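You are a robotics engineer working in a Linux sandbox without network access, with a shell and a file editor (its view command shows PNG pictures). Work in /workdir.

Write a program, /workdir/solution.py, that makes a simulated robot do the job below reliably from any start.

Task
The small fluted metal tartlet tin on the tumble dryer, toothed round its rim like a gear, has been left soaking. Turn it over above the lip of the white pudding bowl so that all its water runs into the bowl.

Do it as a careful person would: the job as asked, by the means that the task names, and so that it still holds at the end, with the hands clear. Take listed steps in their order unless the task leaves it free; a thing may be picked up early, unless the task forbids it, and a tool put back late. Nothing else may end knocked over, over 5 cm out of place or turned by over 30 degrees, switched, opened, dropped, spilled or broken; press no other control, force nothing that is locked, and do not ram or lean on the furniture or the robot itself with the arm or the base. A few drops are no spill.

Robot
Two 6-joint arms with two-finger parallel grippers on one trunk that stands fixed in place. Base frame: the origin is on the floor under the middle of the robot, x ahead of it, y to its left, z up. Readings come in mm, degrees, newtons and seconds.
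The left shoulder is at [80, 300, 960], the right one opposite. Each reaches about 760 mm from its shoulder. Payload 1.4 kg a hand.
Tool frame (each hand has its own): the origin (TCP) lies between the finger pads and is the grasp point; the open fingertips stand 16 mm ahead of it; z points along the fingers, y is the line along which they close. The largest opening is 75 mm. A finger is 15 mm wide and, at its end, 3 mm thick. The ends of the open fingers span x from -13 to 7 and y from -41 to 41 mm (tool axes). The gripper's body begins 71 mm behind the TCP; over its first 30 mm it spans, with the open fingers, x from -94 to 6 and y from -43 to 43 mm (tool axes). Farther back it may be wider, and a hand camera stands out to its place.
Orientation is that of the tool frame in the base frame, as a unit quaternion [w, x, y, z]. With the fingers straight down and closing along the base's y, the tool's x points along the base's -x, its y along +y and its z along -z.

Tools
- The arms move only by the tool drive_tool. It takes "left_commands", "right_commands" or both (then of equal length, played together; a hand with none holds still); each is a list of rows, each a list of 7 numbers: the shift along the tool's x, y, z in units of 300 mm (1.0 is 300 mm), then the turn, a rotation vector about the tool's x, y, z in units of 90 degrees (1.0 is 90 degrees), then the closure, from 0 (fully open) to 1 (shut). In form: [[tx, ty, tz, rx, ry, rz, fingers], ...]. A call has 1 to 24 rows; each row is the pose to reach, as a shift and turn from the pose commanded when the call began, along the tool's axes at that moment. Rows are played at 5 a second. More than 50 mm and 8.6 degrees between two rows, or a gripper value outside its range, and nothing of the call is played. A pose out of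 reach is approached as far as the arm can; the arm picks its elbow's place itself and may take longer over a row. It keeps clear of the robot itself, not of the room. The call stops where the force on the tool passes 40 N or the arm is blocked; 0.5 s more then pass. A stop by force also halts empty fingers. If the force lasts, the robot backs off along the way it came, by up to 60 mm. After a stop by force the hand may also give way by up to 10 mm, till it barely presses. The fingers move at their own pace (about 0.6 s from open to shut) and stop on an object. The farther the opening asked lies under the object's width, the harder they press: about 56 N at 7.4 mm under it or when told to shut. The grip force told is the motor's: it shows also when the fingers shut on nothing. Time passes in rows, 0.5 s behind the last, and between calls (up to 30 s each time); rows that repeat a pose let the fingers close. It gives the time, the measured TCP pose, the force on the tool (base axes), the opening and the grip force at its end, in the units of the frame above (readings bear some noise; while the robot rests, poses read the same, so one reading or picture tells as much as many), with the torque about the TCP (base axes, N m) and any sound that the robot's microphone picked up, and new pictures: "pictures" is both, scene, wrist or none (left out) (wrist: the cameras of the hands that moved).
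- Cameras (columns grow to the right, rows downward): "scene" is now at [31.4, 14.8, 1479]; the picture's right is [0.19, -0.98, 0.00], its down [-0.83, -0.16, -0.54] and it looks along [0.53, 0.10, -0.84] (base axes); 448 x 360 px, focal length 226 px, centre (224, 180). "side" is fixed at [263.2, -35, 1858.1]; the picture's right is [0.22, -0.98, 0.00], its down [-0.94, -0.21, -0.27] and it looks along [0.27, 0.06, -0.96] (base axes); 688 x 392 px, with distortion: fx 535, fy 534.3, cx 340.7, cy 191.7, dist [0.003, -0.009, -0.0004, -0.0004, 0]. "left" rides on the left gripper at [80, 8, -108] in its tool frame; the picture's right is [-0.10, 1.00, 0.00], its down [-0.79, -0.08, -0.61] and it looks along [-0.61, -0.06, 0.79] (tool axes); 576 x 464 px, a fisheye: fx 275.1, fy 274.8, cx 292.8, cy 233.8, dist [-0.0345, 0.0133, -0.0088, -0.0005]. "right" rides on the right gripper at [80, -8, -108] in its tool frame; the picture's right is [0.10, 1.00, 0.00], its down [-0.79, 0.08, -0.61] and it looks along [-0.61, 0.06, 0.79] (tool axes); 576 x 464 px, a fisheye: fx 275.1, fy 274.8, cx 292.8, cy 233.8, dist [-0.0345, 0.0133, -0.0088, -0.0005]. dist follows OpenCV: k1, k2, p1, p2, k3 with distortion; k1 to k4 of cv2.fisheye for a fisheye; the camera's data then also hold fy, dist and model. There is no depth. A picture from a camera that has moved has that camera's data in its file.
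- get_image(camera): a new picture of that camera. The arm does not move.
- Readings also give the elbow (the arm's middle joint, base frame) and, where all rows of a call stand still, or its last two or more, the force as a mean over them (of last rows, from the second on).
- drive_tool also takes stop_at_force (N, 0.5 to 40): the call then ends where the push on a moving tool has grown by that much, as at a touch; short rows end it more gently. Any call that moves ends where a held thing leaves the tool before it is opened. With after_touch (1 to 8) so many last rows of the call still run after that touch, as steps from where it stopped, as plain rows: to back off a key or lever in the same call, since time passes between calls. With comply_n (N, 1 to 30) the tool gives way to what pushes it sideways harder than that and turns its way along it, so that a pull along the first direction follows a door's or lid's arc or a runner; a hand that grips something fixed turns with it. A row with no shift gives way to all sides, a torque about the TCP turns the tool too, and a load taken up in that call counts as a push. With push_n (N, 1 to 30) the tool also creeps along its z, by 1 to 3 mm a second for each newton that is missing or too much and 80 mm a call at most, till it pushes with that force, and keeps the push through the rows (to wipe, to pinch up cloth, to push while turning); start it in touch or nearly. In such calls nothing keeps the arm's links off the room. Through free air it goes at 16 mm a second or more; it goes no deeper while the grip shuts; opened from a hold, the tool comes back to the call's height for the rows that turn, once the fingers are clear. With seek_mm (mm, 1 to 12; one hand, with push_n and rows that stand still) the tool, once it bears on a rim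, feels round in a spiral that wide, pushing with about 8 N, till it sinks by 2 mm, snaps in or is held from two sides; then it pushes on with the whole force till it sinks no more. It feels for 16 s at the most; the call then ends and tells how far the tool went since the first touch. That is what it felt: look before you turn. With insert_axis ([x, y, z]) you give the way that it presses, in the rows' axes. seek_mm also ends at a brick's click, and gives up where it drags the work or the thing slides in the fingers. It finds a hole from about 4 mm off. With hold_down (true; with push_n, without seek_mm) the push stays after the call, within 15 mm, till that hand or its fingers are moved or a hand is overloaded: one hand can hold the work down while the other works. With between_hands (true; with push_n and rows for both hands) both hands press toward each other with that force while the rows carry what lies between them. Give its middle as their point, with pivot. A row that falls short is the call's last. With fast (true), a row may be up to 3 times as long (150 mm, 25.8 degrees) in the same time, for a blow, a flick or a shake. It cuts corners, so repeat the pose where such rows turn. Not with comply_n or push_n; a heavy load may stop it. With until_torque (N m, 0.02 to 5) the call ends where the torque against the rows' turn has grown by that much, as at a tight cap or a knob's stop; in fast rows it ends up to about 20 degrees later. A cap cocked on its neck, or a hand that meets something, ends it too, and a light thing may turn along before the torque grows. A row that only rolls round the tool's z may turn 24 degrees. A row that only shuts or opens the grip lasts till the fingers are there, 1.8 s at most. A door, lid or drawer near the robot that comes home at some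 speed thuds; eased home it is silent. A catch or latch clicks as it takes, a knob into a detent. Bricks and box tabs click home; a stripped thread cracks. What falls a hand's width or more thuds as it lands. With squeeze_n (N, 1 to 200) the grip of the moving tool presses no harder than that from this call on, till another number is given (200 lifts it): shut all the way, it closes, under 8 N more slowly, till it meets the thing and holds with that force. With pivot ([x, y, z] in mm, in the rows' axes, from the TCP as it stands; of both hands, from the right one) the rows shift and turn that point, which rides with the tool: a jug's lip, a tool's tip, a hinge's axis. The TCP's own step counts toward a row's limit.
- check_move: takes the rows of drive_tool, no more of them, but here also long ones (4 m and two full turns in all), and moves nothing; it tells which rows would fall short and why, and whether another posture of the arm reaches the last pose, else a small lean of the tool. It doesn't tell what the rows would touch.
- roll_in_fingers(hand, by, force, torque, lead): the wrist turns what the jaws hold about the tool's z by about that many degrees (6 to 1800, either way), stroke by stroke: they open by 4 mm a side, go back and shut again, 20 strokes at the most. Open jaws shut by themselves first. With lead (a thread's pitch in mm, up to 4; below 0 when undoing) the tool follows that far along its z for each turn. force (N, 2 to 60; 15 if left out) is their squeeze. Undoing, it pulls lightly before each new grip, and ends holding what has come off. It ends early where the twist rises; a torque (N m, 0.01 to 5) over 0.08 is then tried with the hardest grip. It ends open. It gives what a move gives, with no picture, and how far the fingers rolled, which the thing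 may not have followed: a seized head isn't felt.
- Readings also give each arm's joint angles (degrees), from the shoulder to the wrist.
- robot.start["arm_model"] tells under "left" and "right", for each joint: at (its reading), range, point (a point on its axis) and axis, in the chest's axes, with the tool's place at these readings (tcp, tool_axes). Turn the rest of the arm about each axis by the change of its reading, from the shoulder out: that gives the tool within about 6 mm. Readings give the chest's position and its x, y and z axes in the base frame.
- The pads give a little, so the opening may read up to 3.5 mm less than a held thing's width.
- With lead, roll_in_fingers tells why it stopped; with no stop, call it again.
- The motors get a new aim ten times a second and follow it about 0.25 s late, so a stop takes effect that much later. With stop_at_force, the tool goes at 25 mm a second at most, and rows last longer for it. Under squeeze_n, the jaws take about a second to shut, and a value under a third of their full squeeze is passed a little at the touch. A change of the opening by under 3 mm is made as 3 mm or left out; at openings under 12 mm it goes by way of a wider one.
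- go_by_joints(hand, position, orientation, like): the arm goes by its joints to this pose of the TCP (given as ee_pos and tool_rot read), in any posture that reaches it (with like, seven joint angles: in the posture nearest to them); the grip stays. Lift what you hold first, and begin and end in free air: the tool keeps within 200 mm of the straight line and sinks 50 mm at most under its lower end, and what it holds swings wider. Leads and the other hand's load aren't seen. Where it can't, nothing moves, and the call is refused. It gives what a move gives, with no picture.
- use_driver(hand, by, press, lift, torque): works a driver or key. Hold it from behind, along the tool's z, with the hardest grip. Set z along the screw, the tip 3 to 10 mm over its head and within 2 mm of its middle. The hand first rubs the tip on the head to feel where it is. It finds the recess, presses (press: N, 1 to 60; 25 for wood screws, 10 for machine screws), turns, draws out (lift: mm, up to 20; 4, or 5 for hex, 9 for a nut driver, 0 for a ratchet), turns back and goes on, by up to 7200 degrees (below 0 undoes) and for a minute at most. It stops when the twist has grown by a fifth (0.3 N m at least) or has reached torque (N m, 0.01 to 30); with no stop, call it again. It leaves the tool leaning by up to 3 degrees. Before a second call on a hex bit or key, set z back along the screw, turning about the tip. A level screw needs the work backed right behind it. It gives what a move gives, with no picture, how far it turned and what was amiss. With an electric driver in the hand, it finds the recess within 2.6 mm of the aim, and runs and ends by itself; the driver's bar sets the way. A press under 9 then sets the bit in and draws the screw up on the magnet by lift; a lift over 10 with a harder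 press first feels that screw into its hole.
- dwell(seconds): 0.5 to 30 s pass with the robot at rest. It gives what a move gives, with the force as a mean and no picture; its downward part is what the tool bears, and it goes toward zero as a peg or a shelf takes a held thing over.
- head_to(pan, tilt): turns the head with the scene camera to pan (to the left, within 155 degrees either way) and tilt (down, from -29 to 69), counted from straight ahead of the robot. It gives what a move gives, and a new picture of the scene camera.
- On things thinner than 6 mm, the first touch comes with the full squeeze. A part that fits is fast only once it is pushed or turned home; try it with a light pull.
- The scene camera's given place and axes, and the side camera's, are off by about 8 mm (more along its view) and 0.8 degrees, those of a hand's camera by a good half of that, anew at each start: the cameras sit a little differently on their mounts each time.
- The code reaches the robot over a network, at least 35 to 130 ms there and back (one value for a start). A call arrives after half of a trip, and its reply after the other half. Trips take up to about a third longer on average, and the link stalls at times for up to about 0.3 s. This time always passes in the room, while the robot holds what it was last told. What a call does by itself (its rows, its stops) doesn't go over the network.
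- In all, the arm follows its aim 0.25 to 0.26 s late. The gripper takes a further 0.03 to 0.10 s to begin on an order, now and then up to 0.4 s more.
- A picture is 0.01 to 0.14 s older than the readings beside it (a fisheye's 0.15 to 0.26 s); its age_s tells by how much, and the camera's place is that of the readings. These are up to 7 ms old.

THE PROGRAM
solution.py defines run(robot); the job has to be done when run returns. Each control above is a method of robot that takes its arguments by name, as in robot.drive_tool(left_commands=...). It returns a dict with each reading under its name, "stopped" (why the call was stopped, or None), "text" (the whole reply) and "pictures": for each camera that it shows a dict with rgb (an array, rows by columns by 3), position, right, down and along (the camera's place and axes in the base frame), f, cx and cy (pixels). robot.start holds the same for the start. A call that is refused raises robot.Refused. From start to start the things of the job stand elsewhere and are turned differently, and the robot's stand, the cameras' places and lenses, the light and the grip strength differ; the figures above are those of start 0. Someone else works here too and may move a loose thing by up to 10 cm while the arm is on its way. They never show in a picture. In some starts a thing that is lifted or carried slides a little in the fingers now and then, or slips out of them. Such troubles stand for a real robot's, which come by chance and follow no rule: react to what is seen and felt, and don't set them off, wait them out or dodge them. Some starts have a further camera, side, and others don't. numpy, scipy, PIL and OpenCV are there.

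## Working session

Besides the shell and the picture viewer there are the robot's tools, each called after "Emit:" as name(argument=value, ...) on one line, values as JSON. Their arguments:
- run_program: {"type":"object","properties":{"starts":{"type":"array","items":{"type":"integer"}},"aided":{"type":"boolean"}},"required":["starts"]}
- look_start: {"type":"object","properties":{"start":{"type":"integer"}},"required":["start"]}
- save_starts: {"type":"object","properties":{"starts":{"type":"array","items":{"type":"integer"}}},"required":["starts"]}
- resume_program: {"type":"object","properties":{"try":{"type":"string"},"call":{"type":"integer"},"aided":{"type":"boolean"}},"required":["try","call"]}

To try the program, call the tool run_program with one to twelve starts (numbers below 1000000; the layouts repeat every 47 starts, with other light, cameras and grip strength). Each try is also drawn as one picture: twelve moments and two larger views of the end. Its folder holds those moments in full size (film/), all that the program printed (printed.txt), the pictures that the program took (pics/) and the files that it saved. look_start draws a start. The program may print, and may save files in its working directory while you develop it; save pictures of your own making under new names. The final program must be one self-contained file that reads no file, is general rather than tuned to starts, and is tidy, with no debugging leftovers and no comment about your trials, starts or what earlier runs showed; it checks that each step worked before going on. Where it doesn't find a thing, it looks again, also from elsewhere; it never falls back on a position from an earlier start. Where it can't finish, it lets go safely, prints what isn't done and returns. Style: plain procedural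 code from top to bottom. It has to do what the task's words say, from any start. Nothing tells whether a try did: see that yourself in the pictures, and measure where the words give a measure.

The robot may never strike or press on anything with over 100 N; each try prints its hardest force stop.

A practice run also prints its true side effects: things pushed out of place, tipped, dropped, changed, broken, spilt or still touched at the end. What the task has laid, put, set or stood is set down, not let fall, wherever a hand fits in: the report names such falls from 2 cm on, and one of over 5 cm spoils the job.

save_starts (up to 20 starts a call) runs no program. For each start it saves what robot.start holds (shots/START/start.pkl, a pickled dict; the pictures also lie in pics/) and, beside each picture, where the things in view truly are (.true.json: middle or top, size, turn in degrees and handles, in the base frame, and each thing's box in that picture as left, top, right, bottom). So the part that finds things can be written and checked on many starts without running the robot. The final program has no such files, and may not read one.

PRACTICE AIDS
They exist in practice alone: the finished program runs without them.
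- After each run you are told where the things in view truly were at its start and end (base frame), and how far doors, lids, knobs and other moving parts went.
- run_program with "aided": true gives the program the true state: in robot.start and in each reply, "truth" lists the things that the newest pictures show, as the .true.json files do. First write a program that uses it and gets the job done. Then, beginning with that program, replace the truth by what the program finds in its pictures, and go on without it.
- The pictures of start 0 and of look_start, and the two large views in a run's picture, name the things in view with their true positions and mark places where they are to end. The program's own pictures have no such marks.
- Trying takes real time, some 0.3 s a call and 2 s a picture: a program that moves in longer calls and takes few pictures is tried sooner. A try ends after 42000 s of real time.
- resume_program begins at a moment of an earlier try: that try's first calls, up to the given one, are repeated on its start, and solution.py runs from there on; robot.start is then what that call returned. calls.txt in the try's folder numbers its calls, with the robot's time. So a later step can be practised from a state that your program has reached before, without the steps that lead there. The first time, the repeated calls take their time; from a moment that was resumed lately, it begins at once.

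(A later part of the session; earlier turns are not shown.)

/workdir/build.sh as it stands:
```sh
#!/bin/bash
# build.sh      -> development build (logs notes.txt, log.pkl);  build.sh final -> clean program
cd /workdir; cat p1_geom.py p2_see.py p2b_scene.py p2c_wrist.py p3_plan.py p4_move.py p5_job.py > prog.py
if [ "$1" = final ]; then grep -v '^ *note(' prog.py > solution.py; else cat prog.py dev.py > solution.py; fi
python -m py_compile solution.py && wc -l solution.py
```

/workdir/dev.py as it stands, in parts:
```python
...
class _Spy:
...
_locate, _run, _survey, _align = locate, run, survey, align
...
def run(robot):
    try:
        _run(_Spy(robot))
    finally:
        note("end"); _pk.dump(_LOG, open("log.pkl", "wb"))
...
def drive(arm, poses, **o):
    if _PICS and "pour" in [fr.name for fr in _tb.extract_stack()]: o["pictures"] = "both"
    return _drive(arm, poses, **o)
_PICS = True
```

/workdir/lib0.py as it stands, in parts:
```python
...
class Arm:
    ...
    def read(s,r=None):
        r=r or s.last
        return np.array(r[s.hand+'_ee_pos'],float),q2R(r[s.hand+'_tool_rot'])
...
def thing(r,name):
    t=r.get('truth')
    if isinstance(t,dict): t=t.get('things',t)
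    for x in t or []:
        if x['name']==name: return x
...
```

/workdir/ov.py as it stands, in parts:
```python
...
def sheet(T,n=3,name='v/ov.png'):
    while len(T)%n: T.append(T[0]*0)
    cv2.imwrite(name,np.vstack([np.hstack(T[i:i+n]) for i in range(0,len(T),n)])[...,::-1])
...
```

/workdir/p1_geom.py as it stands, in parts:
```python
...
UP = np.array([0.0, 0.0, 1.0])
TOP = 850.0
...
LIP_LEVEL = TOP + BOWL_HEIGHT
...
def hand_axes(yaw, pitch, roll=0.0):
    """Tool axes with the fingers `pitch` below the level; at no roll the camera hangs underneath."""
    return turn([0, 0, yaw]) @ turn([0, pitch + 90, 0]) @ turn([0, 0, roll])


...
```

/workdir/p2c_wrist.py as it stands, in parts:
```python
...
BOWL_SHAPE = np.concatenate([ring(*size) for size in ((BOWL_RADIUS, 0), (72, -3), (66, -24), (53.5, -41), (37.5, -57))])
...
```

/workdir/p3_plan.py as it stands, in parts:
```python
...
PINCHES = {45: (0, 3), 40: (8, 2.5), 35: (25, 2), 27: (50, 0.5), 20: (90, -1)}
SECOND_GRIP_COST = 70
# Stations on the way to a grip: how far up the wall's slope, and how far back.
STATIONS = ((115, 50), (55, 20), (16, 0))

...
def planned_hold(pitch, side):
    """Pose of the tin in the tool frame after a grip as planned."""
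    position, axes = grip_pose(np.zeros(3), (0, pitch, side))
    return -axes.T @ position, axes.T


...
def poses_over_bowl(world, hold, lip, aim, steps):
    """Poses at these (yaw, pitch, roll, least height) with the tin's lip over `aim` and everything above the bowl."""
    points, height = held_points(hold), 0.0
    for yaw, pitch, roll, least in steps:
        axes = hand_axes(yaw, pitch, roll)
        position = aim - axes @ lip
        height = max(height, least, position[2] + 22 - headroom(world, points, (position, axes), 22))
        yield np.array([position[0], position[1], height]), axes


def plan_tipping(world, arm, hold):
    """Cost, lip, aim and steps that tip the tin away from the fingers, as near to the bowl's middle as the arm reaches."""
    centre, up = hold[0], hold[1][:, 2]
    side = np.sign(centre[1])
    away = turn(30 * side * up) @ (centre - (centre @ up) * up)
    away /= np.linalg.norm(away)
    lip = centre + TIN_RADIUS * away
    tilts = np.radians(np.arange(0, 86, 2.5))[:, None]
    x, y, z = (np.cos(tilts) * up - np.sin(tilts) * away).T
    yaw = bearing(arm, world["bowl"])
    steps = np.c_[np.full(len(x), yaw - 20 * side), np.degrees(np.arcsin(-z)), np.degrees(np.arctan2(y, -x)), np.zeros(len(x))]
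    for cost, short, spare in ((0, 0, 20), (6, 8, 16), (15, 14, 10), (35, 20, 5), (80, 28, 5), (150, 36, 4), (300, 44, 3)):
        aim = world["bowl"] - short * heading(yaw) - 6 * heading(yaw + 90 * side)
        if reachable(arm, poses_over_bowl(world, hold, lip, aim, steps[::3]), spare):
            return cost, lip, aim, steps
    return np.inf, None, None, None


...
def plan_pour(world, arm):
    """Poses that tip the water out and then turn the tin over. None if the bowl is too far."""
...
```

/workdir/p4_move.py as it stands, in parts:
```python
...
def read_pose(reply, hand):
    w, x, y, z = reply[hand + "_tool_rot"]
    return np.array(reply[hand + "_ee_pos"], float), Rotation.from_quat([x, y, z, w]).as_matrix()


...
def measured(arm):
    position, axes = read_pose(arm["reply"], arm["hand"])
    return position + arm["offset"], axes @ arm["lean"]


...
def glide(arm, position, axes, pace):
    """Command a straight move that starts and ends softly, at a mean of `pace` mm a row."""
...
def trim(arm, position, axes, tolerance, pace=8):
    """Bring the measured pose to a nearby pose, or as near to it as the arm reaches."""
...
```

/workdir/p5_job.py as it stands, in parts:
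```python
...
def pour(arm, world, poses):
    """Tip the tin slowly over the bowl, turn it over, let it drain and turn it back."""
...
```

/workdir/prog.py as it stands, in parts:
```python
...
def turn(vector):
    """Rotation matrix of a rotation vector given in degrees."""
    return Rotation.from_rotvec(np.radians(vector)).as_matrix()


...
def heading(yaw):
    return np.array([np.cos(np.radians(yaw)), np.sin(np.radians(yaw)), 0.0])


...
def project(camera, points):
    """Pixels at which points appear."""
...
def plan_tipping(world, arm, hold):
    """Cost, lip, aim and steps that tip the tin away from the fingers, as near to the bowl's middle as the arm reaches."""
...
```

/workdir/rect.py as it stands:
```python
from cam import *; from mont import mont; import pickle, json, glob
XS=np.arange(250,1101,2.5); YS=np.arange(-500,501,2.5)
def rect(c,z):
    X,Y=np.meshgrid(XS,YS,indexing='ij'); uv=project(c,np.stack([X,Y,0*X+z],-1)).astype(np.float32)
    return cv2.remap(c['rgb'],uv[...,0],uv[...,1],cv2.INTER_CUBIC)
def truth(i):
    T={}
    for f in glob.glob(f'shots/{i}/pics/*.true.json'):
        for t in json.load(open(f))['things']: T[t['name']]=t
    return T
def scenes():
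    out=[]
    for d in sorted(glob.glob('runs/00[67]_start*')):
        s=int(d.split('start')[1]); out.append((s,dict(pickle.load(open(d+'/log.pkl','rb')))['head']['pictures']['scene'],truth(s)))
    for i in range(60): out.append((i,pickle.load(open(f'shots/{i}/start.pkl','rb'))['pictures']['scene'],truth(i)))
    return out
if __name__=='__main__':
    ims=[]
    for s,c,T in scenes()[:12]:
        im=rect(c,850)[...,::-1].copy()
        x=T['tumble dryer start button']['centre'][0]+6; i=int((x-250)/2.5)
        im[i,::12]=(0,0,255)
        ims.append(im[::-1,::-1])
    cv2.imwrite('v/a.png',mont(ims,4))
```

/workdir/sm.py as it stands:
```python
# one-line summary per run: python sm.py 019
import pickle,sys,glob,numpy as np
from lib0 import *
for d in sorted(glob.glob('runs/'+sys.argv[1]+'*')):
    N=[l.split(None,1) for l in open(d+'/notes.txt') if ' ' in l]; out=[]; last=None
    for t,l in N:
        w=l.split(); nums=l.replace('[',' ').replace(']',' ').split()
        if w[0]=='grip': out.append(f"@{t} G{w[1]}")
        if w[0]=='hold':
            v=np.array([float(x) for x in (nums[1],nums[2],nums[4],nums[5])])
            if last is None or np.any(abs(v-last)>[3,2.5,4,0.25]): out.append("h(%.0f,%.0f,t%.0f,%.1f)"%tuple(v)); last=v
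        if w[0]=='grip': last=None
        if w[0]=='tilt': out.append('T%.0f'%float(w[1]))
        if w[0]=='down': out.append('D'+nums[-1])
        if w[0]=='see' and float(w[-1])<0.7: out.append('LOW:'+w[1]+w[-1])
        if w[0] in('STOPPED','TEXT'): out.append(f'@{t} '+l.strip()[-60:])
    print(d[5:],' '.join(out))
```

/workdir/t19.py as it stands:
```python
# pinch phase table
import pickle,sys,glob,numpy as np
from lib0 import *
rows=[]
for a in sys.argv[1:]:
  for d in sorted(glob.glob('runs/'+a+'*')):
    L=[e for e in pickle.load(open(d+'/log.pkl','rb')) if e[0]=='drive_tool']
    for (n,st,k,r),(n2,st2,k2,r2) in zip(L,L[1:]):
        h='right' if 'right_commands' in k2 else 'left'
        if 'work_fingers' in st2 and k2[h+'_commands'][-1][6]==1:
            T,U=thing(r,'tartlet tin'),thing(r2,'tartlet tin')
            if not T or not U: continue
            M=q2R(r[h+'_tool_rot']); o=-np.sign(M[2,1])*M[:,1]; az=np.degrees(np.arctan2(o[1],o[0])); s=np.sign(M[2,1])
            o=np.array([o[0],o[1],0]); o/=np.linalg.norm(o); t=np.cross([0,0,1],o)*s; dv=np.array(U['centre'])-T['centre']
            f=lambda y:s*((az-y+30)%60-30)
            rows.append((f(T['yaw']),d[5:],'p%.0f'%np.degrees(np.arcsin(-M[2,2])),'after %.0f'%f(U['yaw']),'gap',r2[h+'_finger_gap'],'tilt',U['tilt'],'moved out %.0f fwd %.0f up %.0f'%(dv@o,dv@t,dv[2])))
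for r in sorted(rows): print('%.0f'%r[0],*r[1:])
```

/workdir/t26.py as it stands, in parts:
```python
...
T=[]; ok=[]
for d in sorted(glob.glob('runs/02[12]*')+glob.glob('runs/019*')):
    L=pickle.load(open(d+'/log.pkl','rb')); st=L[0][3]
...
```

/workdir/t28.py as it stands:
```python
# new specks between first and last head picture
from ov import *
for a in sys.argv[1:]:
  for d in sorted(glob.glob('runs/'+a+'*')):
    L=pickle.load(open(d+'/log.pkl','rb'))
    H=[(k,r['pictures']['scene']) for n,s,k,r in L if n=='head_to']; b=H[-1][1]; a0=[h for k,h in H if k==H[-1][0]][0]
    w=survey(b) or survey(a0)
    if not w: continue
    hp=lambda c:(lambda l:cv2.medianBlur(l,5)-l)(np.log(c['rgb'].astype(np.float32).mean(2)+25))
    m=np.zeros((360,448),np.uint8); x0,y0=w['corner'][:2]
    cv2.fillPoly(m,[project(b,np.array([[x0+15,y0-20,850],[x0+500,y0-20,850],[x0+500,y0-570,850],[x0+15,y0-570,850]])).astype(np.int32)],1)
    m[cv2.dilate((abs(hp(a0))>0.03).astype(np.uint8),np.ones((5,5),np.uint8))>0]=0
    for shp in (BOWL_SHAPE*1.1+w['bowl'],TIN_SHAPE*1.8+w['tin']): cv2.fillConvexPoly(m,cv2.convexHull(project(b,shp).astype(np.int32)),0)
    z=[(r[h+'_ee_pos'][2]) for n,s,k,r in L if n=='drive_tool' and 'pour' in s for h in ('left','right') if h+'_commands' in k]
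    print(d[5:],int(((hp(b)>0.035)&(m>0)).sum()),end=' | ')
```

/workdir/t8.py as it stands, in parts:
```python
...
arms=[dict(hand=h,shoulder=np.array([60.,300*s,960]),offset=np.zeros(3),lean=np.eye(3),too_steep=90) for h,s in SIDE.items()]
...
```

View /workdir/v/m.png

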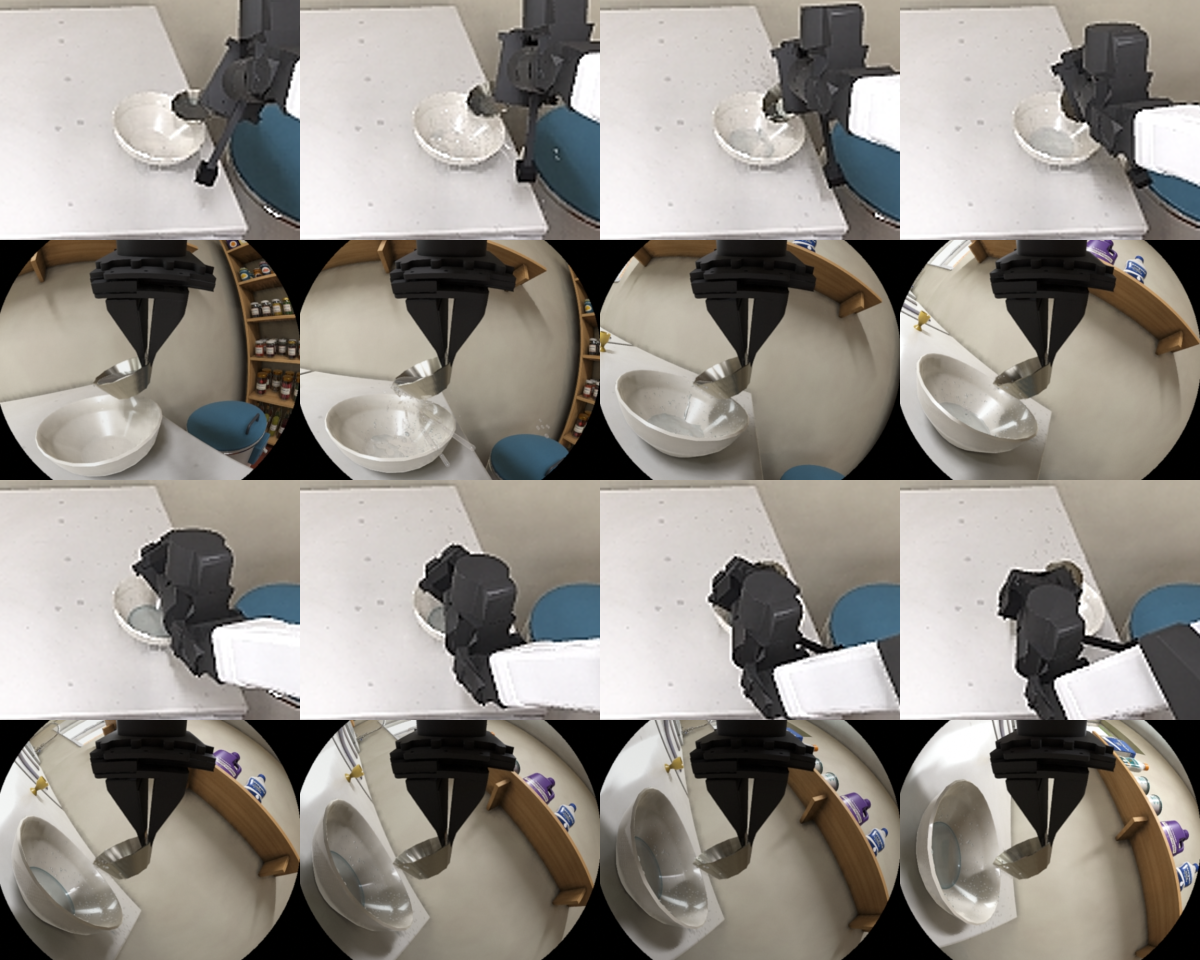

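```bash
cd /workdir && cat > t30.py <<'E'
from ov import *
L=pickle.load(open(glob.glob('runs/'+sys.argv[1]+'*')[0]+'/log.pkl','rb')); U=[]
for n,s,k,r in L:
    if n=='drive_tool' and 'pour' in s and r['pictures']:
        h='right' if 'right_commands' in k else 'left'
        U.append(cv2.resize(r['pictures'][h]['rgb'][::-1,::-1][220:460,10:410],None,fx=1.5,fy=1.5,interpolation=cv2.INTER_CUBIC))
sheet([U[int(i)] for i in sys.argv[2:]],2,'v/m.png')
E
python t30.py 023 0 1 2 3
```

```text
(no output)
```

View /workdir/v/m.png

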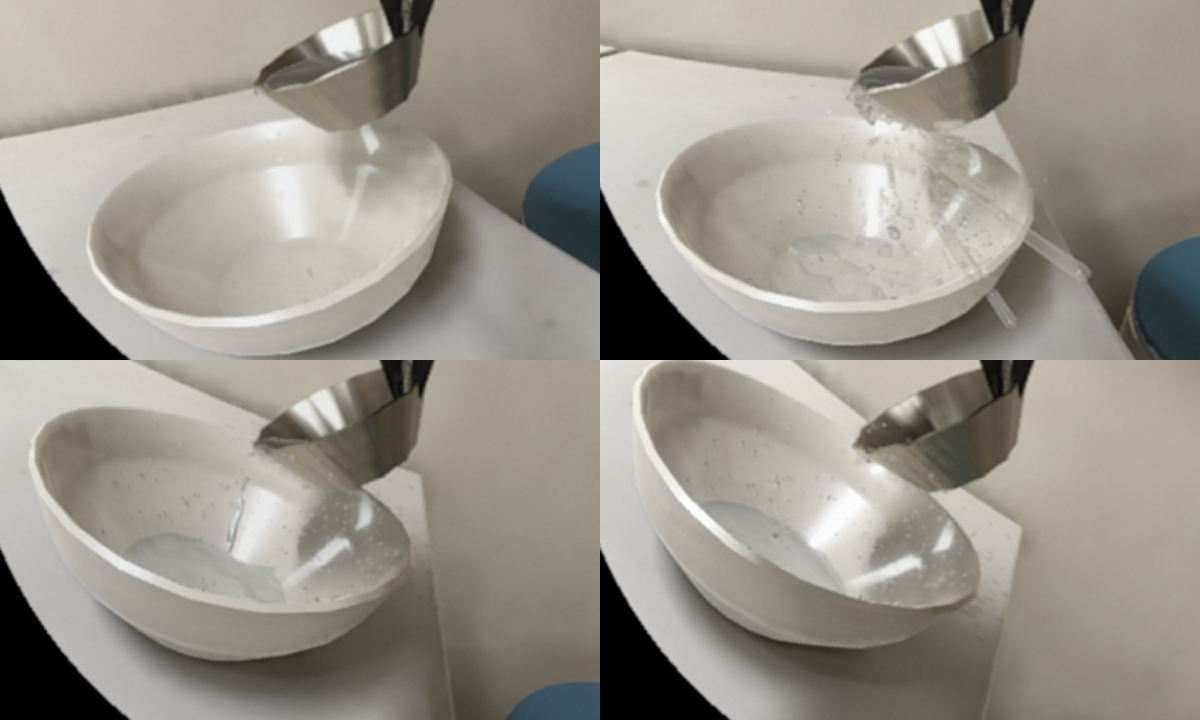

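```bash
cd /workdir; python - <<'E'
import pickle,glob
for d in sorted(glob.glob('runs/02[12]*')):
    L=pickle.load(open(d+'/log.pkl','rb')); print(d[5:],'side' in L[0][3]['pictures'],end=' | ')
s=open('p3_plan.py').read()
s=s.replace('turn(30 * side * up)','turn(SLANT * side * up)').replace('np.arange(0, 86, 2.5)','np.arange(0, 86, STEP)').replace('- 6 * heading(yaw + 90 * side)','+ PAST * heading(yaw + 90 * side)').replace('position[2] + 22 - headroom','position[2] + CLEAR - headroom')
s=s.replace('SECOND_GRIP_COST = 70\n','SECOND_GRIP_COST = 70\nSLANT, STEP, PAST, CLEAR = 0, 2.5, -6, 22\n')
open('p3_plan.py','w').write(s)
s=open('dev.py').read()
s=s.replace('''    if _PICS and "pour" in [fr.name for fr in _tb.extract_stack()]: o["pictures"] = "both"
''','''    if _PICS and "pour" in [fr.name for fr in _tb.extract_stack()]: o["pictures"] = "wrist"
''')
s=s.replace('''        _run(_Spy(robot))
''','''        spy = _Spy(robot); _run(spy)
        if "side" in robot.start["pictures"]: spy.get_image(camera="side")
''')
open('dev.py','w').write(s)
E
./build.sh
```

```text
021_start103 True | 021_start114 True | 021_start115 True | 022_start108 True | 022_start167 True | 022_start168 True | 022_start169 True | 022_start170 True | 022_start171 True | 022_start172 True | 022_start173 True | 918 solution.py
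```

Emit:
run_program(starts=[167], aided=true)

```text
start 167: the program ran to its end; ended at 164 s after 116 calls; force stops 0; side effects: none; picture: runs/024_start167/film.png
truly, at the start (base frame, mm): tartlet tin middle [520.0, 137.0, 863.0], turned -78.0 degrees; pudding bowl middle [607.0, -19.0, 880.0], turned 35.0 degrees; tumble dryer start button middle [444.0, -285.0, 760.0], slid to -0.0 (shut 0.0, open 2.0); washing machine start button middle [464.0, 345.0, 760.0], slid to -0.0 (shut 0.0, open 2.0); tumble dryer power button middle [444.0, -180.0, 760.0], slid to -0.0 (shut 0.0, open 2.0); washing machine power button middle [464.0, 450.0, 760.0], slid to -0.0 (shut 0.0, open 2.0); tumble dryer water tank middle [518.0, 158.0, 768.0], slid to 0.0 (shut 0.0, open 200.0); tumble dryer program dial middle [436.0, -25.0, 776.0], turned to -0.0 degrees (shut 0.0, open 315.0); egg cup middle [680.0, 150.0, 877.0], turned -180.0 degrees; washing machine program dial middle [456.0, 605.0, 776.0], turned to -0.0 degrees (shut 0.0, open 315.0); sock middle [719.0, 448.0, 855.0], its own corners (two of the hem, then the upper outer ends) [[576.0, 577.0, 859.0], [653.0, 386.0, 852.0], [900.0, 363.0, 853.0], [899.0, 443.0, 855.0]], the middle of its top edge [671.0, 468.0, 852.0], 100% lying open
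truly, at the end (base frame, mm): tartlet tin middle [532.0, 135.0, 863.0], turned -91.0 degrees; pudding bowl middle [607.0, -19.0, 880.0], turned 35.0 degrees; washing machine power button middle [464.0, 450.0, 760.0], slid to -0.0 (shut 0.0, open 2.0); washing machine start button middle [464.0, 345.0, 760.0], slid to -0.0 (shut 0.0, open 2.0); tumble dryer start button middle [444.0, -285.0, 760.0], slid to -0.0 (shut 0.0, open 2.0); washing machine program dial middle [456.0, 605.0, 776.0], turned to -0.0 degrees (shut 0.0, open 315.0); tumble dryer power button middle [444.0, -180.0, 760.0], slid to -0.0 (shut 0.0, open 2.0); sock middle [719.0, 448.0, 855.0], its own corners (two of the hem, then the upper outer ends) [[576.0, 577.0, 859.0], [653.0, 386.0, 852.0], [900.0, 363.0, 853.0], [899.0, 443.0, 855.0]], the middle of its top edge [671.0, 468.0, 852.0], 100% lying open; tumble dryer water tank middle [518.0, 158.0, 768.0], slid to 0.0 (shut 0.0, open 200.0); egg cup middle [680.0, 150.0, 877.0], turned -180.0 degrees
truly, parts that move: tumble dryer start button slides from 0 (shut) to 2 (open) mm: -0 at the start, -0 to -0 on the way, -0 at the end; washing machine start button slides from 0 (shut) to 2 (open) mm: -0 at the start, -0 to -0 on the way, -0 at the end; tumble dryer power button slides from 0 (shut) to 2 (open) mm: -0 at the start, -0 to -0 on the way, -0 at the end; washing machine power button slides from 0 (shut) to 2 (open) mm: -0 at the start, -0 to -0 on the way, -0 at the end; tumble dryer water tank slides from 0 (shut) to 200 (open) mm: 0 at the start, 0 to 0 on the way, 0 at the end; tumble dryer program dial turns from 0 (shut) to 315 (open) degrees: -0 at the start, -0 to -0 on the way, -0 at the end; washing machine program dial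 turns from 0 (shut) to 315 (open) degrees: -0 at the start, -0 to -0 on the way, -0 at the end
Done.
```

```bash
cd /workdir && python sm.py 024; python t28.py 024; cat > t31.py <<'E'
# wrist frames of the pour + side view at the end
from ov import *
from lib0 import thing
L=pickle.load(open(glob.glob('runs/'+sys.argv[1]+'*')[0]+'/log.pkl','rb')); U=[]
for n,s,k,r in L:
    if n=='drive_tool' and 'pour' in s and r['pictures']:
        h='right' if 'right_commands' in k else 'left'; t=thing(r,'tartlet tin')
        im=r['pictures'][h]['rgb'][::-1,::-1][200:460,10:410].copy(); cv2.putText(im,str(t['tilt']),(5,20),0,0.6,(255,0,0),2); U.append(im)
c=L[-1][3]['pictures']['side']; b=thing(L[-1][3],'pudding bowl'); p=project(c,np.array(b['centre']))
S=[cv2.warpAffine(x['rgb'],np.array([[1.4,0,200-1.4*p[0]],[0,1.4,130-1.4*p[1]]]),(400,260),flags=cv2.INTER_CUBIC) for x in (L[0][3]['pictures']['side'],c)]
sheet([U[int(i)] for i in sys.argv[2:6]]+S,3,'v/m.png')
E
python t31.py 024 0 1 2 3
```

```text
024_start167 @44 G7.8 @62 G5.7 @82 G7.3 h(26,3,t0,7.3) h(27,2,t0,7.0) T134 D-0.3
024_start167 52 | 
```

View /workdir/v/m.png

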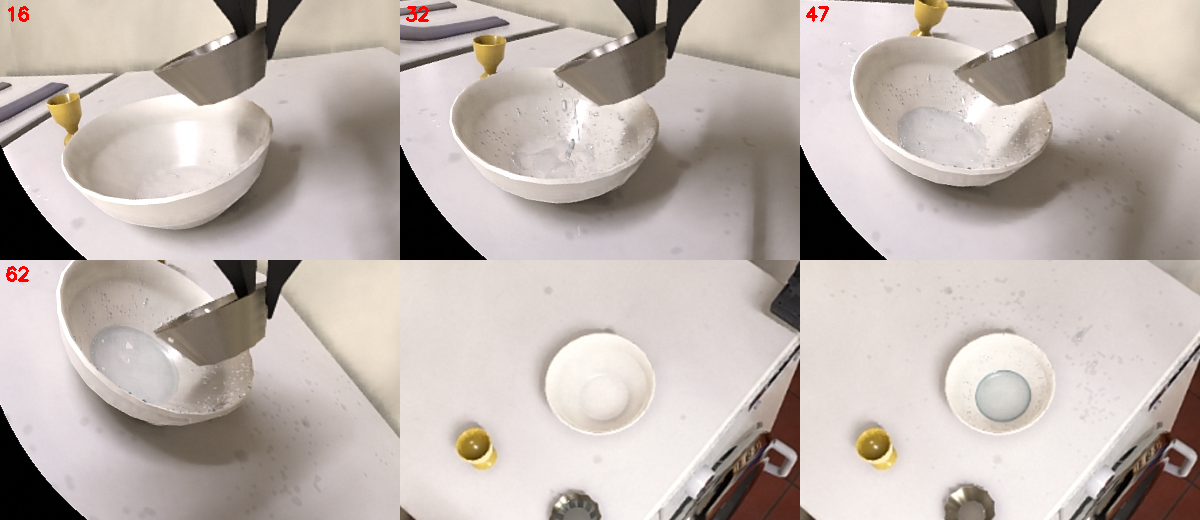

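```bash
cd /workdir && python t19.py 023 024; python - <<'E'
import pickle
L=[e for e in pickle.load(open('runs/022_start167/log.pkl','rb')) if e[0] not in('locate','start')]
i=[j for j,e in enumerate(L) if 'pour' in e[1]][0]; print(i,L[i-1][0],L[i-1][1],L[i-1][3]['time'],L[i][3]['time'])
E
grep -n "" runs/022_start167/calls.txt | sed -n 66,72p | cut -c1-120
cat > e9.py <<'E'
import pickle as _pk
def note(*a): pass
def thing(r,name): return [x for x in r['truth'] if x['name']==name][0]
def run(robot):
    r=robot.drive_tool(right_commands=[[0,0,0,0,0,0,1.0]],pictures='both'); position,axes=read_pose(r,'right')
    arm={"robot":robot,"hand":'right',"shoulder":np.array([60.,-300,960]),"reply":r,"command":(position,axes),"closure":1.0,"hold":(planned_hold(45,1)[0]*0.92,axes.T),"offset":np.zeros(3),"lean":np.eye(3)}
    arm['offset']=np.array(thing(r,'tartlet tin')['centre'])+11.5*UP-position-axes@arm['hold'][0]
    world={'bowl':np.r_[thing(r,'pudding bowl')['centre'][:2],LIP_LEVEL],'corner':np.array([450,250,TOP]),'clutter':[]}
    poses=plan_pour(world,arm); trim(arm,*poses[0],3)
    pour(arm,world,poses)
    p,a=measured(arm); glide(arm,np.array([330.,-420,1050]),hand_axes(-30,45,30),30)
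    _pk.dump(robot.get_image(camera='side')['pictures']['side'],open('side.pkl','wb'))
E
cat > xp.sh <<'E'
#!/bin/bash
# xp.sh "SLANT, STEP, PAST, CLEAR" : pour experiment (resume 022_start167)
cd /workdir; (cat p1_geom.py p2_see.py p2b_scene.py p2c_wrist.py p3_plan.py p4_move.py p5_job.py e9.py; echo "SLANT, STEP, PAST, CLEAR = $1"; echo "$2") > solution.py
E
cat > t32.py <<'E'
from ov import *
c0=pickle.load(open('runs/022_start167/log.pkl','rb'))[0][3]['pictures']['side']; T=[]
for a in sys.argv[1:]:
    c=pickle.load(open(glob.glob('runs/'+a+'*')[0]+'/side.pkl','rb')); p=project(c,np.array([607,-19,880.]))
    hp=lambda c:(lambda l:cv2.medianBlur(l,5)-cv2.GaussianBlur(l,(0,0),0.6))(np.log(c['rgb'].astype(np.float32).mean(2)+25))
    m=np.zeros(c['rgb'].shape[:2],np.uint8); cv2.fillPoly(m,[project(c,np.array([[470,200,850],[900,200,850],[900,-260,850],[470,-260,850.]])).astype(np.int32)],1)
    m[cv2.dilate((abs(hp(c0))>0.02).astype(np.uint8),np.ones((5,5),np.uint8))>0]=0; cv2.fillConvexPoly(m,cv2.convexHull(project(c,BOWL_SHAPE*1.1+[607,-19,909]).astype(np.int32)),0)
    n=int(((hp(c)>0.02)&(m>0)).sum()); print(a,n,end=' | ')
    im=cv2.warpAffine(c['rgb'],np.array([[1.4,0,170-1.4*p[0]],[0,1.4,150-1.4*p[1]]]),(400,280),flags=cv2.INTER_CUBIC); im=np.clip((im.astype(float)-120)*2,0,255).astype(np.uint8); cv2.putText(im,a+' %d'%n,(5,20),0,0.6,(255,0,0),2); T.append(im)
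sheet(T,3,'v/m.png')
E
chmod +x xp.sh; ./xp.sh "0, 2.5, -6, 22"
```

```text
-23 024_start167 p41 after -17 gap 5.7 tilt 3 moved out -0 fwd 6 up 1
-13 023_start114 p41 after -3 gap 7.4 tilt 6 moved out 2 fwd 6 up 2
-1 024_start167 p41 after 1 gap 7.8 tilt 5 moved out 2 fwd 3 up 1
4 023_start114 p41 after 11 gap 7.0 tilt 4 moved out -1 fwd 7 up 1
7 024_start167 p41 after 9 gap 7.3 tilt 1 moved out -1 fwd 2 up 0
24 023_start114 p41 after -26 gap 1.8 tilt 1 moved out 1 fwd 4 up 0
67 drive_tool ['handle_tin', 'reach_bowl', 'trim', 'glide', 'drive'] 87.4 89.2
66:66 86.1 s get_image
67:67 87.4 s drive_tool
68:68 89.2 s drive_tool
69:69 90.9 s drive_tool
70:70 92.9 s drive_tool
71:71 94.7 s drive_tool
72:72 96.4 s drive_tool
```

Emit:
resume_program(try="022_start167", call=67, aided=true)

```text
start 167: the program crashed; ended at 88 s after 1 calls; force stops 0; side effects: tartlet tin is still touched; picture: runs/025_start167/film.png
truly, at the start (base frame, mm): tartlet tin middle [520.0, 137.0, 863.0], turned -78.0 degrees; pudding bowl middle [607.0, -19.0, 880.0], turned 35.0 degrees; tumble dryer start button middle [444.0, -285.0, 760.0], slid to -0.0 (shut 0.0, open 2.0); washing machine start button middle [464.0, 345.0, 760.0], slid to -0.0 (shut 0.0, open 2.0); tumble dryer power button middle [444.0, -180.0, 760.0], slid to -0.0 (shut 0.0, open 2.0); washing machine power button middle [464.0, 450.0, 760.0], slid to -0.0 (shut 0.0, open 2.0); tumble dryer water tank middle [518.0, 158.0, 768.0], slid to 0.0 (shut 0.0, open 200.0); tumble dryer program dial middle [436.0, -25.0, 776.0], turned to -0.0 degrees (shut 0.0, open 315.0); egg cup middle [680.0, 150.0, 877.0], turned -180.0 degrees; washing machine program dial middle [456.0, 605.0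, 776.0], turned to -0.0 degrees (shut 0.0, open 315.0); sock middle [719.0, 448.0, 855.0], its own corners (two of the hem, then the upper outer ends) [[576.0, 577.0, 859.0], [653.0, 386.0, 852.0], [900.0, 363.0, 853.0], [899.0, 443.0, 855.0]], the middle of its top edge [671.0, 468.0, 852.0], 100% lying open
truly, at the end (base frame, mm): tartlet tin middle [608.0, -61.0, 935.0], turned -88.0 degrees; pudding bowl middle [607.0, -19.0, 880.0], turned 35.0 degrees; tumble dryer program dial middle [436.0, -25.0, 776.0], turned to -0.0 degrees (shut 0.0, open 315.0); tumble dryer power button middle [444.0, -180.0, 760.0], slid to -0.0 (shut 0.0, open 2.0); egg cup middle [680.0, 150.0, 877.0], turned -180.0 degrees; tumble dryer water tank middle [518.0, 158.0, 768.0], slid to 0.0 (shut 0.0, open 200.0); tumble dryer start button middle [444.0, -285.0, 760.0], slid to -0.0 (shut 0.0, open 2.0); washing machine power button middle [464.0, 450.0, 760.0], slid to -0.0 (shut 0.0, open 2.0); washing machine start button middle [464.0, 345.0, 760.0], slid to -0.0 (shut 0.0, open 2.0); washing machine program dial middle [456.0, 605.0, 776.0], turned to -0.0 degrees (shut 0.0, open 315.0); sock middle [719.0, 448.0, 855.0], its own corners (two of the hem, then the upper outer ends) [[576.0, 577.0, 859.0], [653.0, 386.0, 852.0], [900.0, 363.0, 853.0], [899.0, 443.0, 855.0]], the middle of its top edge [671.0, 468.0, 852.0], 100% lying open
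truly, parts that move: tumble dryer start button slides from 0 (shut) to 2 (open) mm: -0 at the start, -0 to -0 on the way, -0 at the end; washing machine start button slides from 0 (shut) to 2 (open) mm: -0 at the start, -0 to -0 on the way, -0 at the end; tumble dryer power button slides from 0 (shut) to 2 (open) mm: -0 at the start, -0 to -0 on the way, -0 at the end; washing machine power button slides from 0 (shut) to 2 (open) mm: -0 at the start, -0 to -0 on the way, -0 at the end; tumble dryer water tank slides from 0 (shut) to 200 (open) mm: 0 at the start, 0 to 0 on the way, 0 at the end; tumble dryer program dial turns from 0 (shut) to 315 (open) degrees: -0 at the start, -0 to -0 on the way, -0 at the end; washing machine program dial turns from 0 (shut) to 315 (open) degrees: -0 at the start, -0 to -0 on the way, -0 at the end
Traceback (most recent call last):
  File "solution.py", line 884, in run
    poses=plan_pour(world,arm); trim(arm,*poses[0],3)
                                          ~~~~~^^^
TypeError: 'NoneType' object is not subscriptable
```

```bash
cd /workdir && ./xp.sh "0, 8, -6, 22"
```

```text
(no output)
```

Emit:
resume_program(try="022_start167", call=67, aided=true)

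```text
start 167: the program crashed; ended at 92 s after 4 calls; force stops 0; side effects: tartlet tin is still touched; picture: runs/026_start167/film.png
truly, at the start (base frame, mm): tartlet tin middle [520.0, 137.0, 863.0], turned -78.0 degrees; pudding bowl middle [607.0, -19.0, 880.0], turned 35.0 degrees; tumble dryer start button middle [444.0, -285.0, 760.0], slid to -0.0 (shut 0.0, open 2.0); washing machine start button middle [464.0, 345.0, 760.0], slid to -0.0 (shut 0.0, open 2.0); tumble dryer power button middle [444.0, -180.0, 760.0], slid to -0.0 (shut 0.0, open 2.0); washing machine power button middle [464.0, 450.0, 760.0], slid to -0.0 (shut 0.0, open 2.0); tumble dryer water tank middle [518.0, 158.0, 768.0], slid to 0.0 (shut 0.0, open 200.0); tumble dryer program dial middle [436.0, -25.0, 776.0], turned to -0.0 degrees (shut 0.0, open 315.0); egg cup middle [680.0, 150.0, 877.0], turned -180.0 degrees; washing machine program dial middle [456.0, 605.0, 776.0], turned to -0.0 degrees (shut 0.0, open 315.0); sock middle [719.0, 448.0, 855.0], its own corners (two of the hem, then the upper outer ends) [[576.0, 577.0, 859.0], [653.0, 386.0, 852.0], [900.0, 363.0, 853.0], [899.0, 443.0, 855.0]], the middle of its top edge [671.0, 468.0, 852.0], 100% lying open
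truly, at the end (base frame, mm): tartlet tin middle [554.0, -76.0, 941.0], turned -91.0 degrees; pudding bowl middle [607.0, -19.0, 880.0], turned 35.0 degrees; tumble dryer program dial middle [436.0, -25.0, 776.0], turned to -0.0 degrees (shut 0.0, open 315.0); tumble dryer power button middle [444.0, -180.0, 760.0], slid to -0.0 (shut 0.0, open 2.0); tumble dryer start button middle [444.0, -285.0, 760.0], slid to -0.0 (shut 0.0, open 2.0); egg cup middle [680.0, 150.0, 877.0], turned -180.0 degrees; washing machine power button middle [464.0, 450.0, 760.0], slid to -0.0 (shut 0.0, open 2.0); washing machine start button middle [464.0, 345.0, 760.0], slid to -0.0 (shut 0.0, open 2.0); tumble dryer water tank middle [518.0, 158.0, 768.0], slid to 0.0 (shut 0.0, open 200.0); washing machine program dial middle [456.0, 605.0, 776.0], turned to -0.0 degrees (shut 0.0, open 315.0); sock middle [719.0, 448.0, 855.0], its own corners (two of the hem, then the upper outer ends) [[576.0, 577.0, 859.0], [653.0, 386.0, 852.0], [900.0, 363.0, 853.0], [899.0, 443.0, 855.0]], the middle of its top edge [671.0, 468.0, 852.0], 100% lying open
truly, parts that move: tumble dryer start button slides from 0 (shut) to 2 (open) mm: -0 at the start, -0 to -0 on the way, -0 at the end; washing machine start button slides from 0 (shut) to 2 (open) mm: -0 at the start, -0 to -0 on the way, -0 at the end; tumble dryer power button slides from 0 (shut) to 2 (open) mm: -0 at the start, -0 to -0 on the way, -0 at the end; washing machine power button slides from 0 (shut) to 2 (open) mm: -0 at the start, -0 to -0 on the way, -0 at the end; tumble dryer water tank slides from 0 (shut) to 200 (open) mm: 0 at the start, 0 to 0 on the way, 0 at the end; tumble dryer program dial turns from 0 (shut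) to 315 (open) degrees: -0 at the start, -0 to -0 on the way, -0 at the end; washing machine program dial turns from 0 (shut) to 315 (open) degrees: -0 at the start, -0 to -0 on the way, -0 at the end
Traceback (most recent call last):
  File "solution.py", line 546, in drive
    arm["reply"] = arm["robot"].drive_tool(**{arm["hand"] + "_commands": np.array(rows).tolist()}, **options)
                   ~~~~~~~~~~~~~~~~~~~~~~~^^^^^^^^^^^^^^^^^^^^^^^^^^^^^^^^^^^^^^^^^^^^^^^^^^^^^^^^^^^^^^^^^^^
Refused: row 1 steps farther than a row can; nothing moved

During handling of the above exception, another exception occurred:

Traceback (most recent call last):
  File "solution.py", line 885, in run
    pour(arm,world,poses)
    ~~~~^^^^^^^^^^^^^^^^^
  File "solution.py", line 813, in pour
    drive(arm, [led(arm, *pose) for pose in poses[first:first + 6]])
    ~~~~~^^^^^^^^^^^^^^^^^^^^^^^^^^^^^^^^^^^^^^^^^^^^^^^^^^^^^^^^^^^
  File "solution.py", line 548, in drive
    raise RuntimeError(f"a move was refused: {refusal}")
RuntimeError: a move was refused: row 1 steps farther than a row can; nothing moved
```

```bash
cd /workdir && ./xp.sh "0, 2.5, 14, 8"
```

```text
(no output)
```

Emit:
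resume_program(try="022_start167", call=67, aided=true)

```text
start 167: the program crashed; ended at 88 s after 1 calls; force stops 0; side effects: tartlet tin is still touched; picture: runs/027_start167/film.png
truly, at the start (base frame, mm): tartlet tin middle [520.0, 137.0, 863.0], turned -78.0 degrees; pudding bowl middle [607.0, -19.0, 880.0], turned 35.0 degrees; tumble dryer start button middle [444.0, -285.0, 760.0], slid to -0.0 (shut 0.0, open 2.0); washing machine start button middle [464.0, 345.0, 760.0], slid to -0.0 (shut 0.0, open 2.0); tumble dryer power button middle [444.0, -180.0, 760.0], slid to -0.0 (shut 0.0, open 2.0); washing machine power button middle [464.0, 450.0, 760.0], slid to -0.0 (shut 0.0, open 2.0); tumble dryer water tank middle [518.0, 158.0, 768.0], slid to 0.0 (shut 0.0, open 200.0); tumble dryer program dial middle [436.0, -25.0, 776.0], turned to -0.0 degrees (shut 0.0, open 315.0); egg cup middle [680.0, 150.0, 877.0], turned -180.0 degrees; washing machine program dial middle [456.0, 605.0, 776.0], turned to -0.0 degrees (shut 0.0, open 315.0); sock middle [719.0, 448.0, 855.0], its own corners (two of the hem, then the upper outer ends) [[576.0, 577.0, 859.0], [653.0, 386.0, 852.0], [900.0, 363.0, 853.0], [899.0, 443.0, 855.0]], the middle of its top edge [671.0, 468.0, 852.0], 100% lying open
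truly, at the end (base frame, mm): tartlet tin middle [608.0, -61.0, 935.0], turned -88.0 degrees; pudding bowl middle [607.0, -19.0, 880.0], turned 35.0 degrees; tumble dryer program dial middle [436.0, -25.0, 776.0], turned to -0.0 degrees (shut 0.0, open 315.0); egg cup middle [680.0, 150.0, 877.0], turned -180.0 degrees; tumble dryer water tank middle [518.0, 158.0, 768.0], slid to 0.0 (shut 0.0, open 200.0); washing machine power button middle [464.0, 450.0, 760.0], slid to -0.0 (shut 0.0, open 2.0); washing machine start button middle [464.0, 345.0, 760.0], slid to -0.0 (shut 0.0, open 2.0); washing machine program dial middle [456.0, 605.0, 776.0], turned to -0.0 degrees (shut 0.0, open 315.0); sock middle [719.0, 448.0, 855.0], its own corners (two of the hem, then the upper outer ends) [[576.0, 577.0, 859.0], [653.0, 386.0, 852.0], [900.0, 363.0, 853.0], [899.0, 443.0, 855.0]], the middle of its top edge [671.0, 468.0, 852.0], 100% lying open
truly, parts that move: tumble dryer start button slides from 0 (shut) to 2 (open) mm: -0 at the start, -0 to -0 on the way, -0 at the end; washing machine start button slides from 0 (shut) to 2 (open) mm: -0 at the start, -0 to -0 on the way, -0 at the end; tumble dryer power button slides from 0 (shut) to 2 (open) mm: -0 at the start, -0 to -0 on the way, -0 at the end; washing machine power button slides from 0 (shut) to 2 (open) mm: -0 at the start, -0 to -0 on the way, -0 at the end; tumble dryer water tank slides from 0 (shut) to 200 (open) mm: 0 at the start, 0 to 0 on the way, 0 at the end; tumble dryer program dial turns from 0 (shut) to 315 (open) degrees: -0 at the start, -0 to -0 on the way, -0 at the end; washing machine program dial turns from 0 (shut) to 315 (open) degrees: -0 at the start, -0 to -0 on the way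, -0 at the end
Traceback (most recent call last):
  File "solution.py", line 884, in run
    poses=plan_pour(world,arm); trim(arm,*poses[0],3)
                                          ~~~~~^^^
TypeError: 'NoneType' object is not subscriptable
```

```bash
cd /workdir && ls runs | tail -3; python t32.py 025 026 027
```

```text
025_start167
026_start167
027_start167Traceback (most recent call last):
  File "/workdir/t32.py", line 4, in <module>
    c=pickle.load(open(glob.glob('runs/'+a+'*')[0]+'/side.pkl','rb')); p=project(c,np.array([607,-19,880.]))
                  ~~~~^^^^^^^^^^^^^^^^^^^^^^^^^^^^^^^^^^^^^^^^^^^^^^
FileNotFoundError: [Errno 2] No such file or directory: 'runs/025_start167/side.pkl'
```

View /workdir/v/m.png

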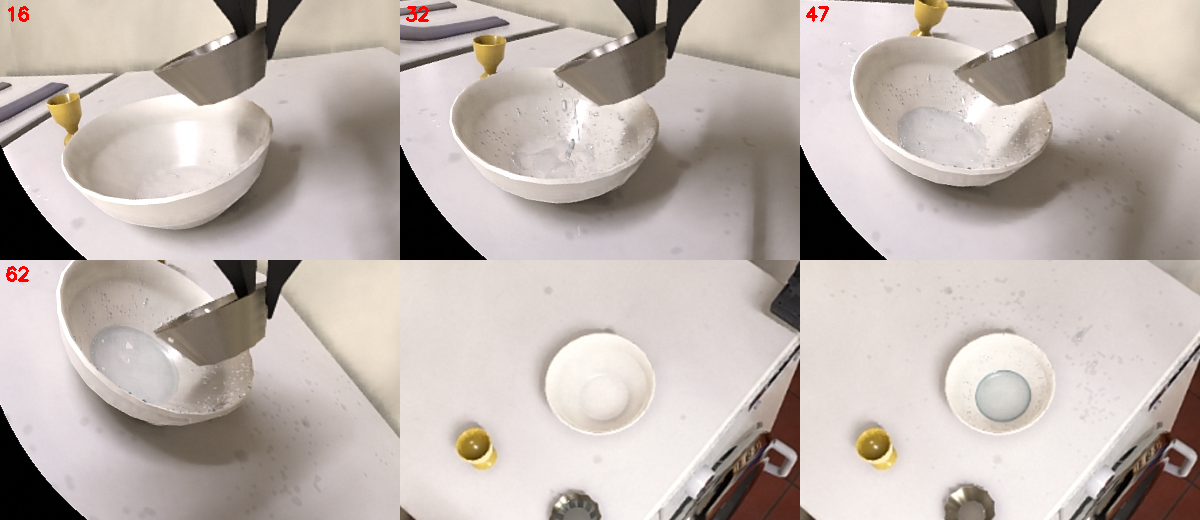

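```bash
cd /workdir && cat >> e9.py <<'E'
_drive=drive
def drive(arm,poses,**o):
    if STEP>5: o['fast']=True
    return _drive(arm,poses,**o)
E
cat > t33.py <<'E'
exec(open('t8.py').read().split("if __name__")[0])
for SLANT in (0,15,30,45,60):
    out=[]
    for p in (45,35,20):
        r=max([r for r in range(540,780,10) if plan_tipping(dict(bowl=np.array([60.+r,-300,LIP_LEVEL]),corner=np.array([400,200,TOP]),clutter=[]),arms[1],planned_hold(p,1))[0]<=35] or [0]); out.append(r)
    w=world(26); arms[1]['hold']=planned_hold(45,1); print(SLANT,out,plan_tipping(w,arms[1],arms[1]['hold'])[0])
E
python t33.py; ./xp.sh "60, 2.5, -6, 22"
```

```text
0 [610, 670, 730] 35
15 [650, 700, 750] 6
30 [670, 710, 760] 0
45 [670, 710, 750] 0
60 [670, 700, 740] 0
```

Emit:
resume_program(try="022_start167", call=67, aided=true)

```text
start 167: the program ran to its end; ended at 127 s after 19 calls; force stops 0; side effects: tartlet tin is still touched; picture: runs/028_start167/film.png
truly, at the start (base frame, mm): tartlet tin middle [520.0, 137.0, 863.0], turned -78.0 degrees; pudding bowl middle [607.0, -19.0, 880.0], turned 35.0 degrees; tumble dryer start button middle [444.0, -285.0, 760.0], slid to -0.0 (shut 0.0, open 2.0); washing machine start button middle [464.0, 345.0, 760.0], slid to -0.0 (shut 0.0, open 2.0); tumble dryer power button middle [444.0, -180.0, 760.0], slid to -0.0 (shut 0.0, open 2.0); washing machine power button middle [464.0, 450.0, 760.0], slid to -0.0 (shut 0.0, open 2.0); tumble dryer water tank middle [518.0, 158.0, 768.0], slid to 0.0 (shut 0.0, open 200.0); tumble dryer program dial middle [436.0, -25.0, 776.0], turned to -0.0 degrees (shut 0.0, open 315.0); egg cup middle [680.0, 150.0, 877.0], turned -180.0 degrees; washing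 machine program dial middle [456.0, 605.0, 776.0], turned to -0.0 degrees (shut 0.0, open 315.0); sock middle [719.0, 448.0, 855.0], its own corners (two of the hem, then the upper outer ends) [[576.0, 577.0, 859.0], [653.0, 386.0, 852.0], [900.0, 363.0, 853.0], [899.0, 443.0, 855.0]], the middle of its top edge [671.0, 468.0, 852.0], 100% lying open
truly, at the end (base frame, mm): tartlet tin middle [351.0, -413.0, 1040.0], turned -116.0 degrees; pudding bowl middle [607.0, -19.0, 880.0], turned 35.0 degrees; washing machine power button middle [464.0, 450.0, 760.0], slid to -0.0 (shut 0.0, open 2.0); washing machine start button middle [464.0, 345.0, 760.0], slid to -0.0 (shut 0.0, open 2.0); tumble dryer start button middle [444.0, -285.0, 760.0], slid to -0.0 (shut 0.0, open 2.0); washing machine program dial middle [456.0, 605.0, 776.0], turned to -0.0 degrees (shut 0.0, open 315.0); sock middle [719.0, 448.0, 855.0], its own corners (two of the hem, then the upper outer ends) [[576.0, 577.0, 859.0], [653.0, 386.0, 852.0], [900.0, 363.0, 853.0], [899.0, 443.0, 855.0]], the middle of its top edge [671.0, 468.0, 852.0], 100% lying open; tumble dryer water tank middle [518.0, 158.0, 768.0], slid to 0.0 (shut 0.0, open 200.0); egg cup middle [680.0, 150.0, 877.0], turned -180.0 degrees
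truly, parts that move: tumble dryer start button slides from 0 (shut) to 2 (open) mm: -0 at the start, -0 to -0 on the way, -0 at the end; washing machine start button slides from 0 (shut) to 2 (open) mm: -0 at the start, -0 to -0 on the way, -0 at the end; tumble dryer power button slides from 0 (shut) to 2 (open) mm: -0 at the start, -0 to -0 on the way, -0 at the end; washing machine power button slides from 0 (shut) to 2 (open) mm: -0 at the start, -0 to -0 on the way, -0 at the end; tumble dryer water tank slides from 0 (shut) to 200 (open) mm: 0 at the start, 0 to 0 on the way, 0 at the end; tumble dryer program dial turns from 0 (shut) to 315 (open) degrees: -0 at the start, -0 to -0 on the way, -0 at the end; washing machine program dial turns from 0 (shut) to 315 (open) degrees: -0 at the start, -0 to -0 on the way, -0 at the end
```

```bash
cd /workdir && ./xp.sh "30, 8, -6, 22"
```

```text
(no output)
```

Emit:
resume_program(try="022_start167", call=67, aided=true)

```text
start 167: the program ran to its end; ended at 116 s after 15 calls; force stops 0; side effects: tartlet tin is still touched; picture: runs/029_start167/film.png
truly, at the start (base frame, mm): tartlet tin middle [520.0, 137.0, 863.0], turned -78.0 degrees; pudding bowl middle [607.0, -19.0, 880.0], turned 35.0 degrees; tumble dryer start button middle [444.0, -285.0, 760.0], slid to -0.0 (shut 0.0, open 2.0); washing machine start button middle [464.0, 345.0, 760.0], slid to -0.0 (shut 0.0, open 2.0); tumble dryer power button middle [444.0, -180.0, 760.0], slid to -0.0 (shut 0.0, open 2.0); washing machine power button middle [464.0, 450.0, 760.0], slid to -0.0 (shut 0.0, open 2.0); tumble dryer water tank middle [518.0, 158.0, 768.0], slid to 0.0 (shut 0.0, open 200.0); tumble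 dryer program dial middle [436.0, -25.0, 776.0], turned to -0.0 degrees (shut 0.0, open 315.0); egg cup middle [680.0, 150.0, 877.0], turned -180.0 degrees; washing machine program dial middle [456.0, 605.0, 776.0], turned to -0.0 degrees (shut 0.0, open 315.0); sock middle [719.0, 448.0, 855.0], its own corners (two of the hem, then the upper outer ends) [[576.0, 577.0, 859.0], [653.0, 386.0, 852.0], [900.0, 363.0, 853.0], [899.0, 443.0, 855.0]], the middle of its top edge [671.0, 468.0, 852.0], 100% lying open
truly, at the end (base frame, mm): tartlet tin middle [352.0, -414.0, 1039.0], turned -116.0 degrees; pudding bowl middle [607.0, -19.0, 880.0], turned 35.0 degrees; washing machine power button middle [464.0, 450.0, 760.0], slid to -0.0 (shut 0.0, open 2.0); washing machine start button middle [464.0, 345.0, 760.0], slid to -0.0 (shut 0.0, open 2.0); tumble dryer start button middle [444.0, -285.0, 760.0], slid to -0.0 (shut 0.0, open 2.0); washing machine program dial middle [456.0, 605.0, 776.0], turned to -0.0 degrees (shut 0.0, open 315.0); sock middle [719.0, 448.0, 855.0], its own corners (two of the hem, then the upper outer ends) [[576.0, 577.0, 859.0], [653.0, 386.0, 852.0], [900.0, 363.0, 853.0], [899.0, 443.0, 855.0]], the middle of its top edge [671.0, 468.0, 852.0], 100% lying open; tumble dryer water tank middle [518.0, 158.0, 768.0], slid to 0.0 (shut 0.0, open 200.0); egg cup middle [680.0, 150.0, 877.0], turned -180.0 degrees
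truly, parts that move: tumble dryer start button slides from 0 (shut) to 2 (open) mm: -0 at the start, -0 to -0 on the way, -0 at the end; washing machine start button slides from 0 (shut) to 2 (open) mm: -0 at the start, -0 to -0 on the way, -0 at the end; tumble dryer power button slides from 0 (shut) to 2 (open) mm: -0 at the start, -0 to -0 on the way, -0 at the end; washing machine power button slides from 0 (shut) to 2 (open) mm: -0 at the start, -0 to -0 on the way, -0 at the end; tumble dryer water tank slides from 0 (shut) to 200 (open) mm: 0 at the start, 0 to 0 on the way, 0 at the end; tumble dryer program dial turns from 0 (shut) to 315 (open) degrees: -0 at the start, -0 to -0 on the way, -0 at the end; washing machine program dial turns from 0 (shut) to 315 (open) degrees: -0 at the start, -0 to -0 on the way, -0 at the end
```

```bash
cd /workdir && ./xp.sh "30, 2.5, 16, 8"
```

```text
(no output)
```

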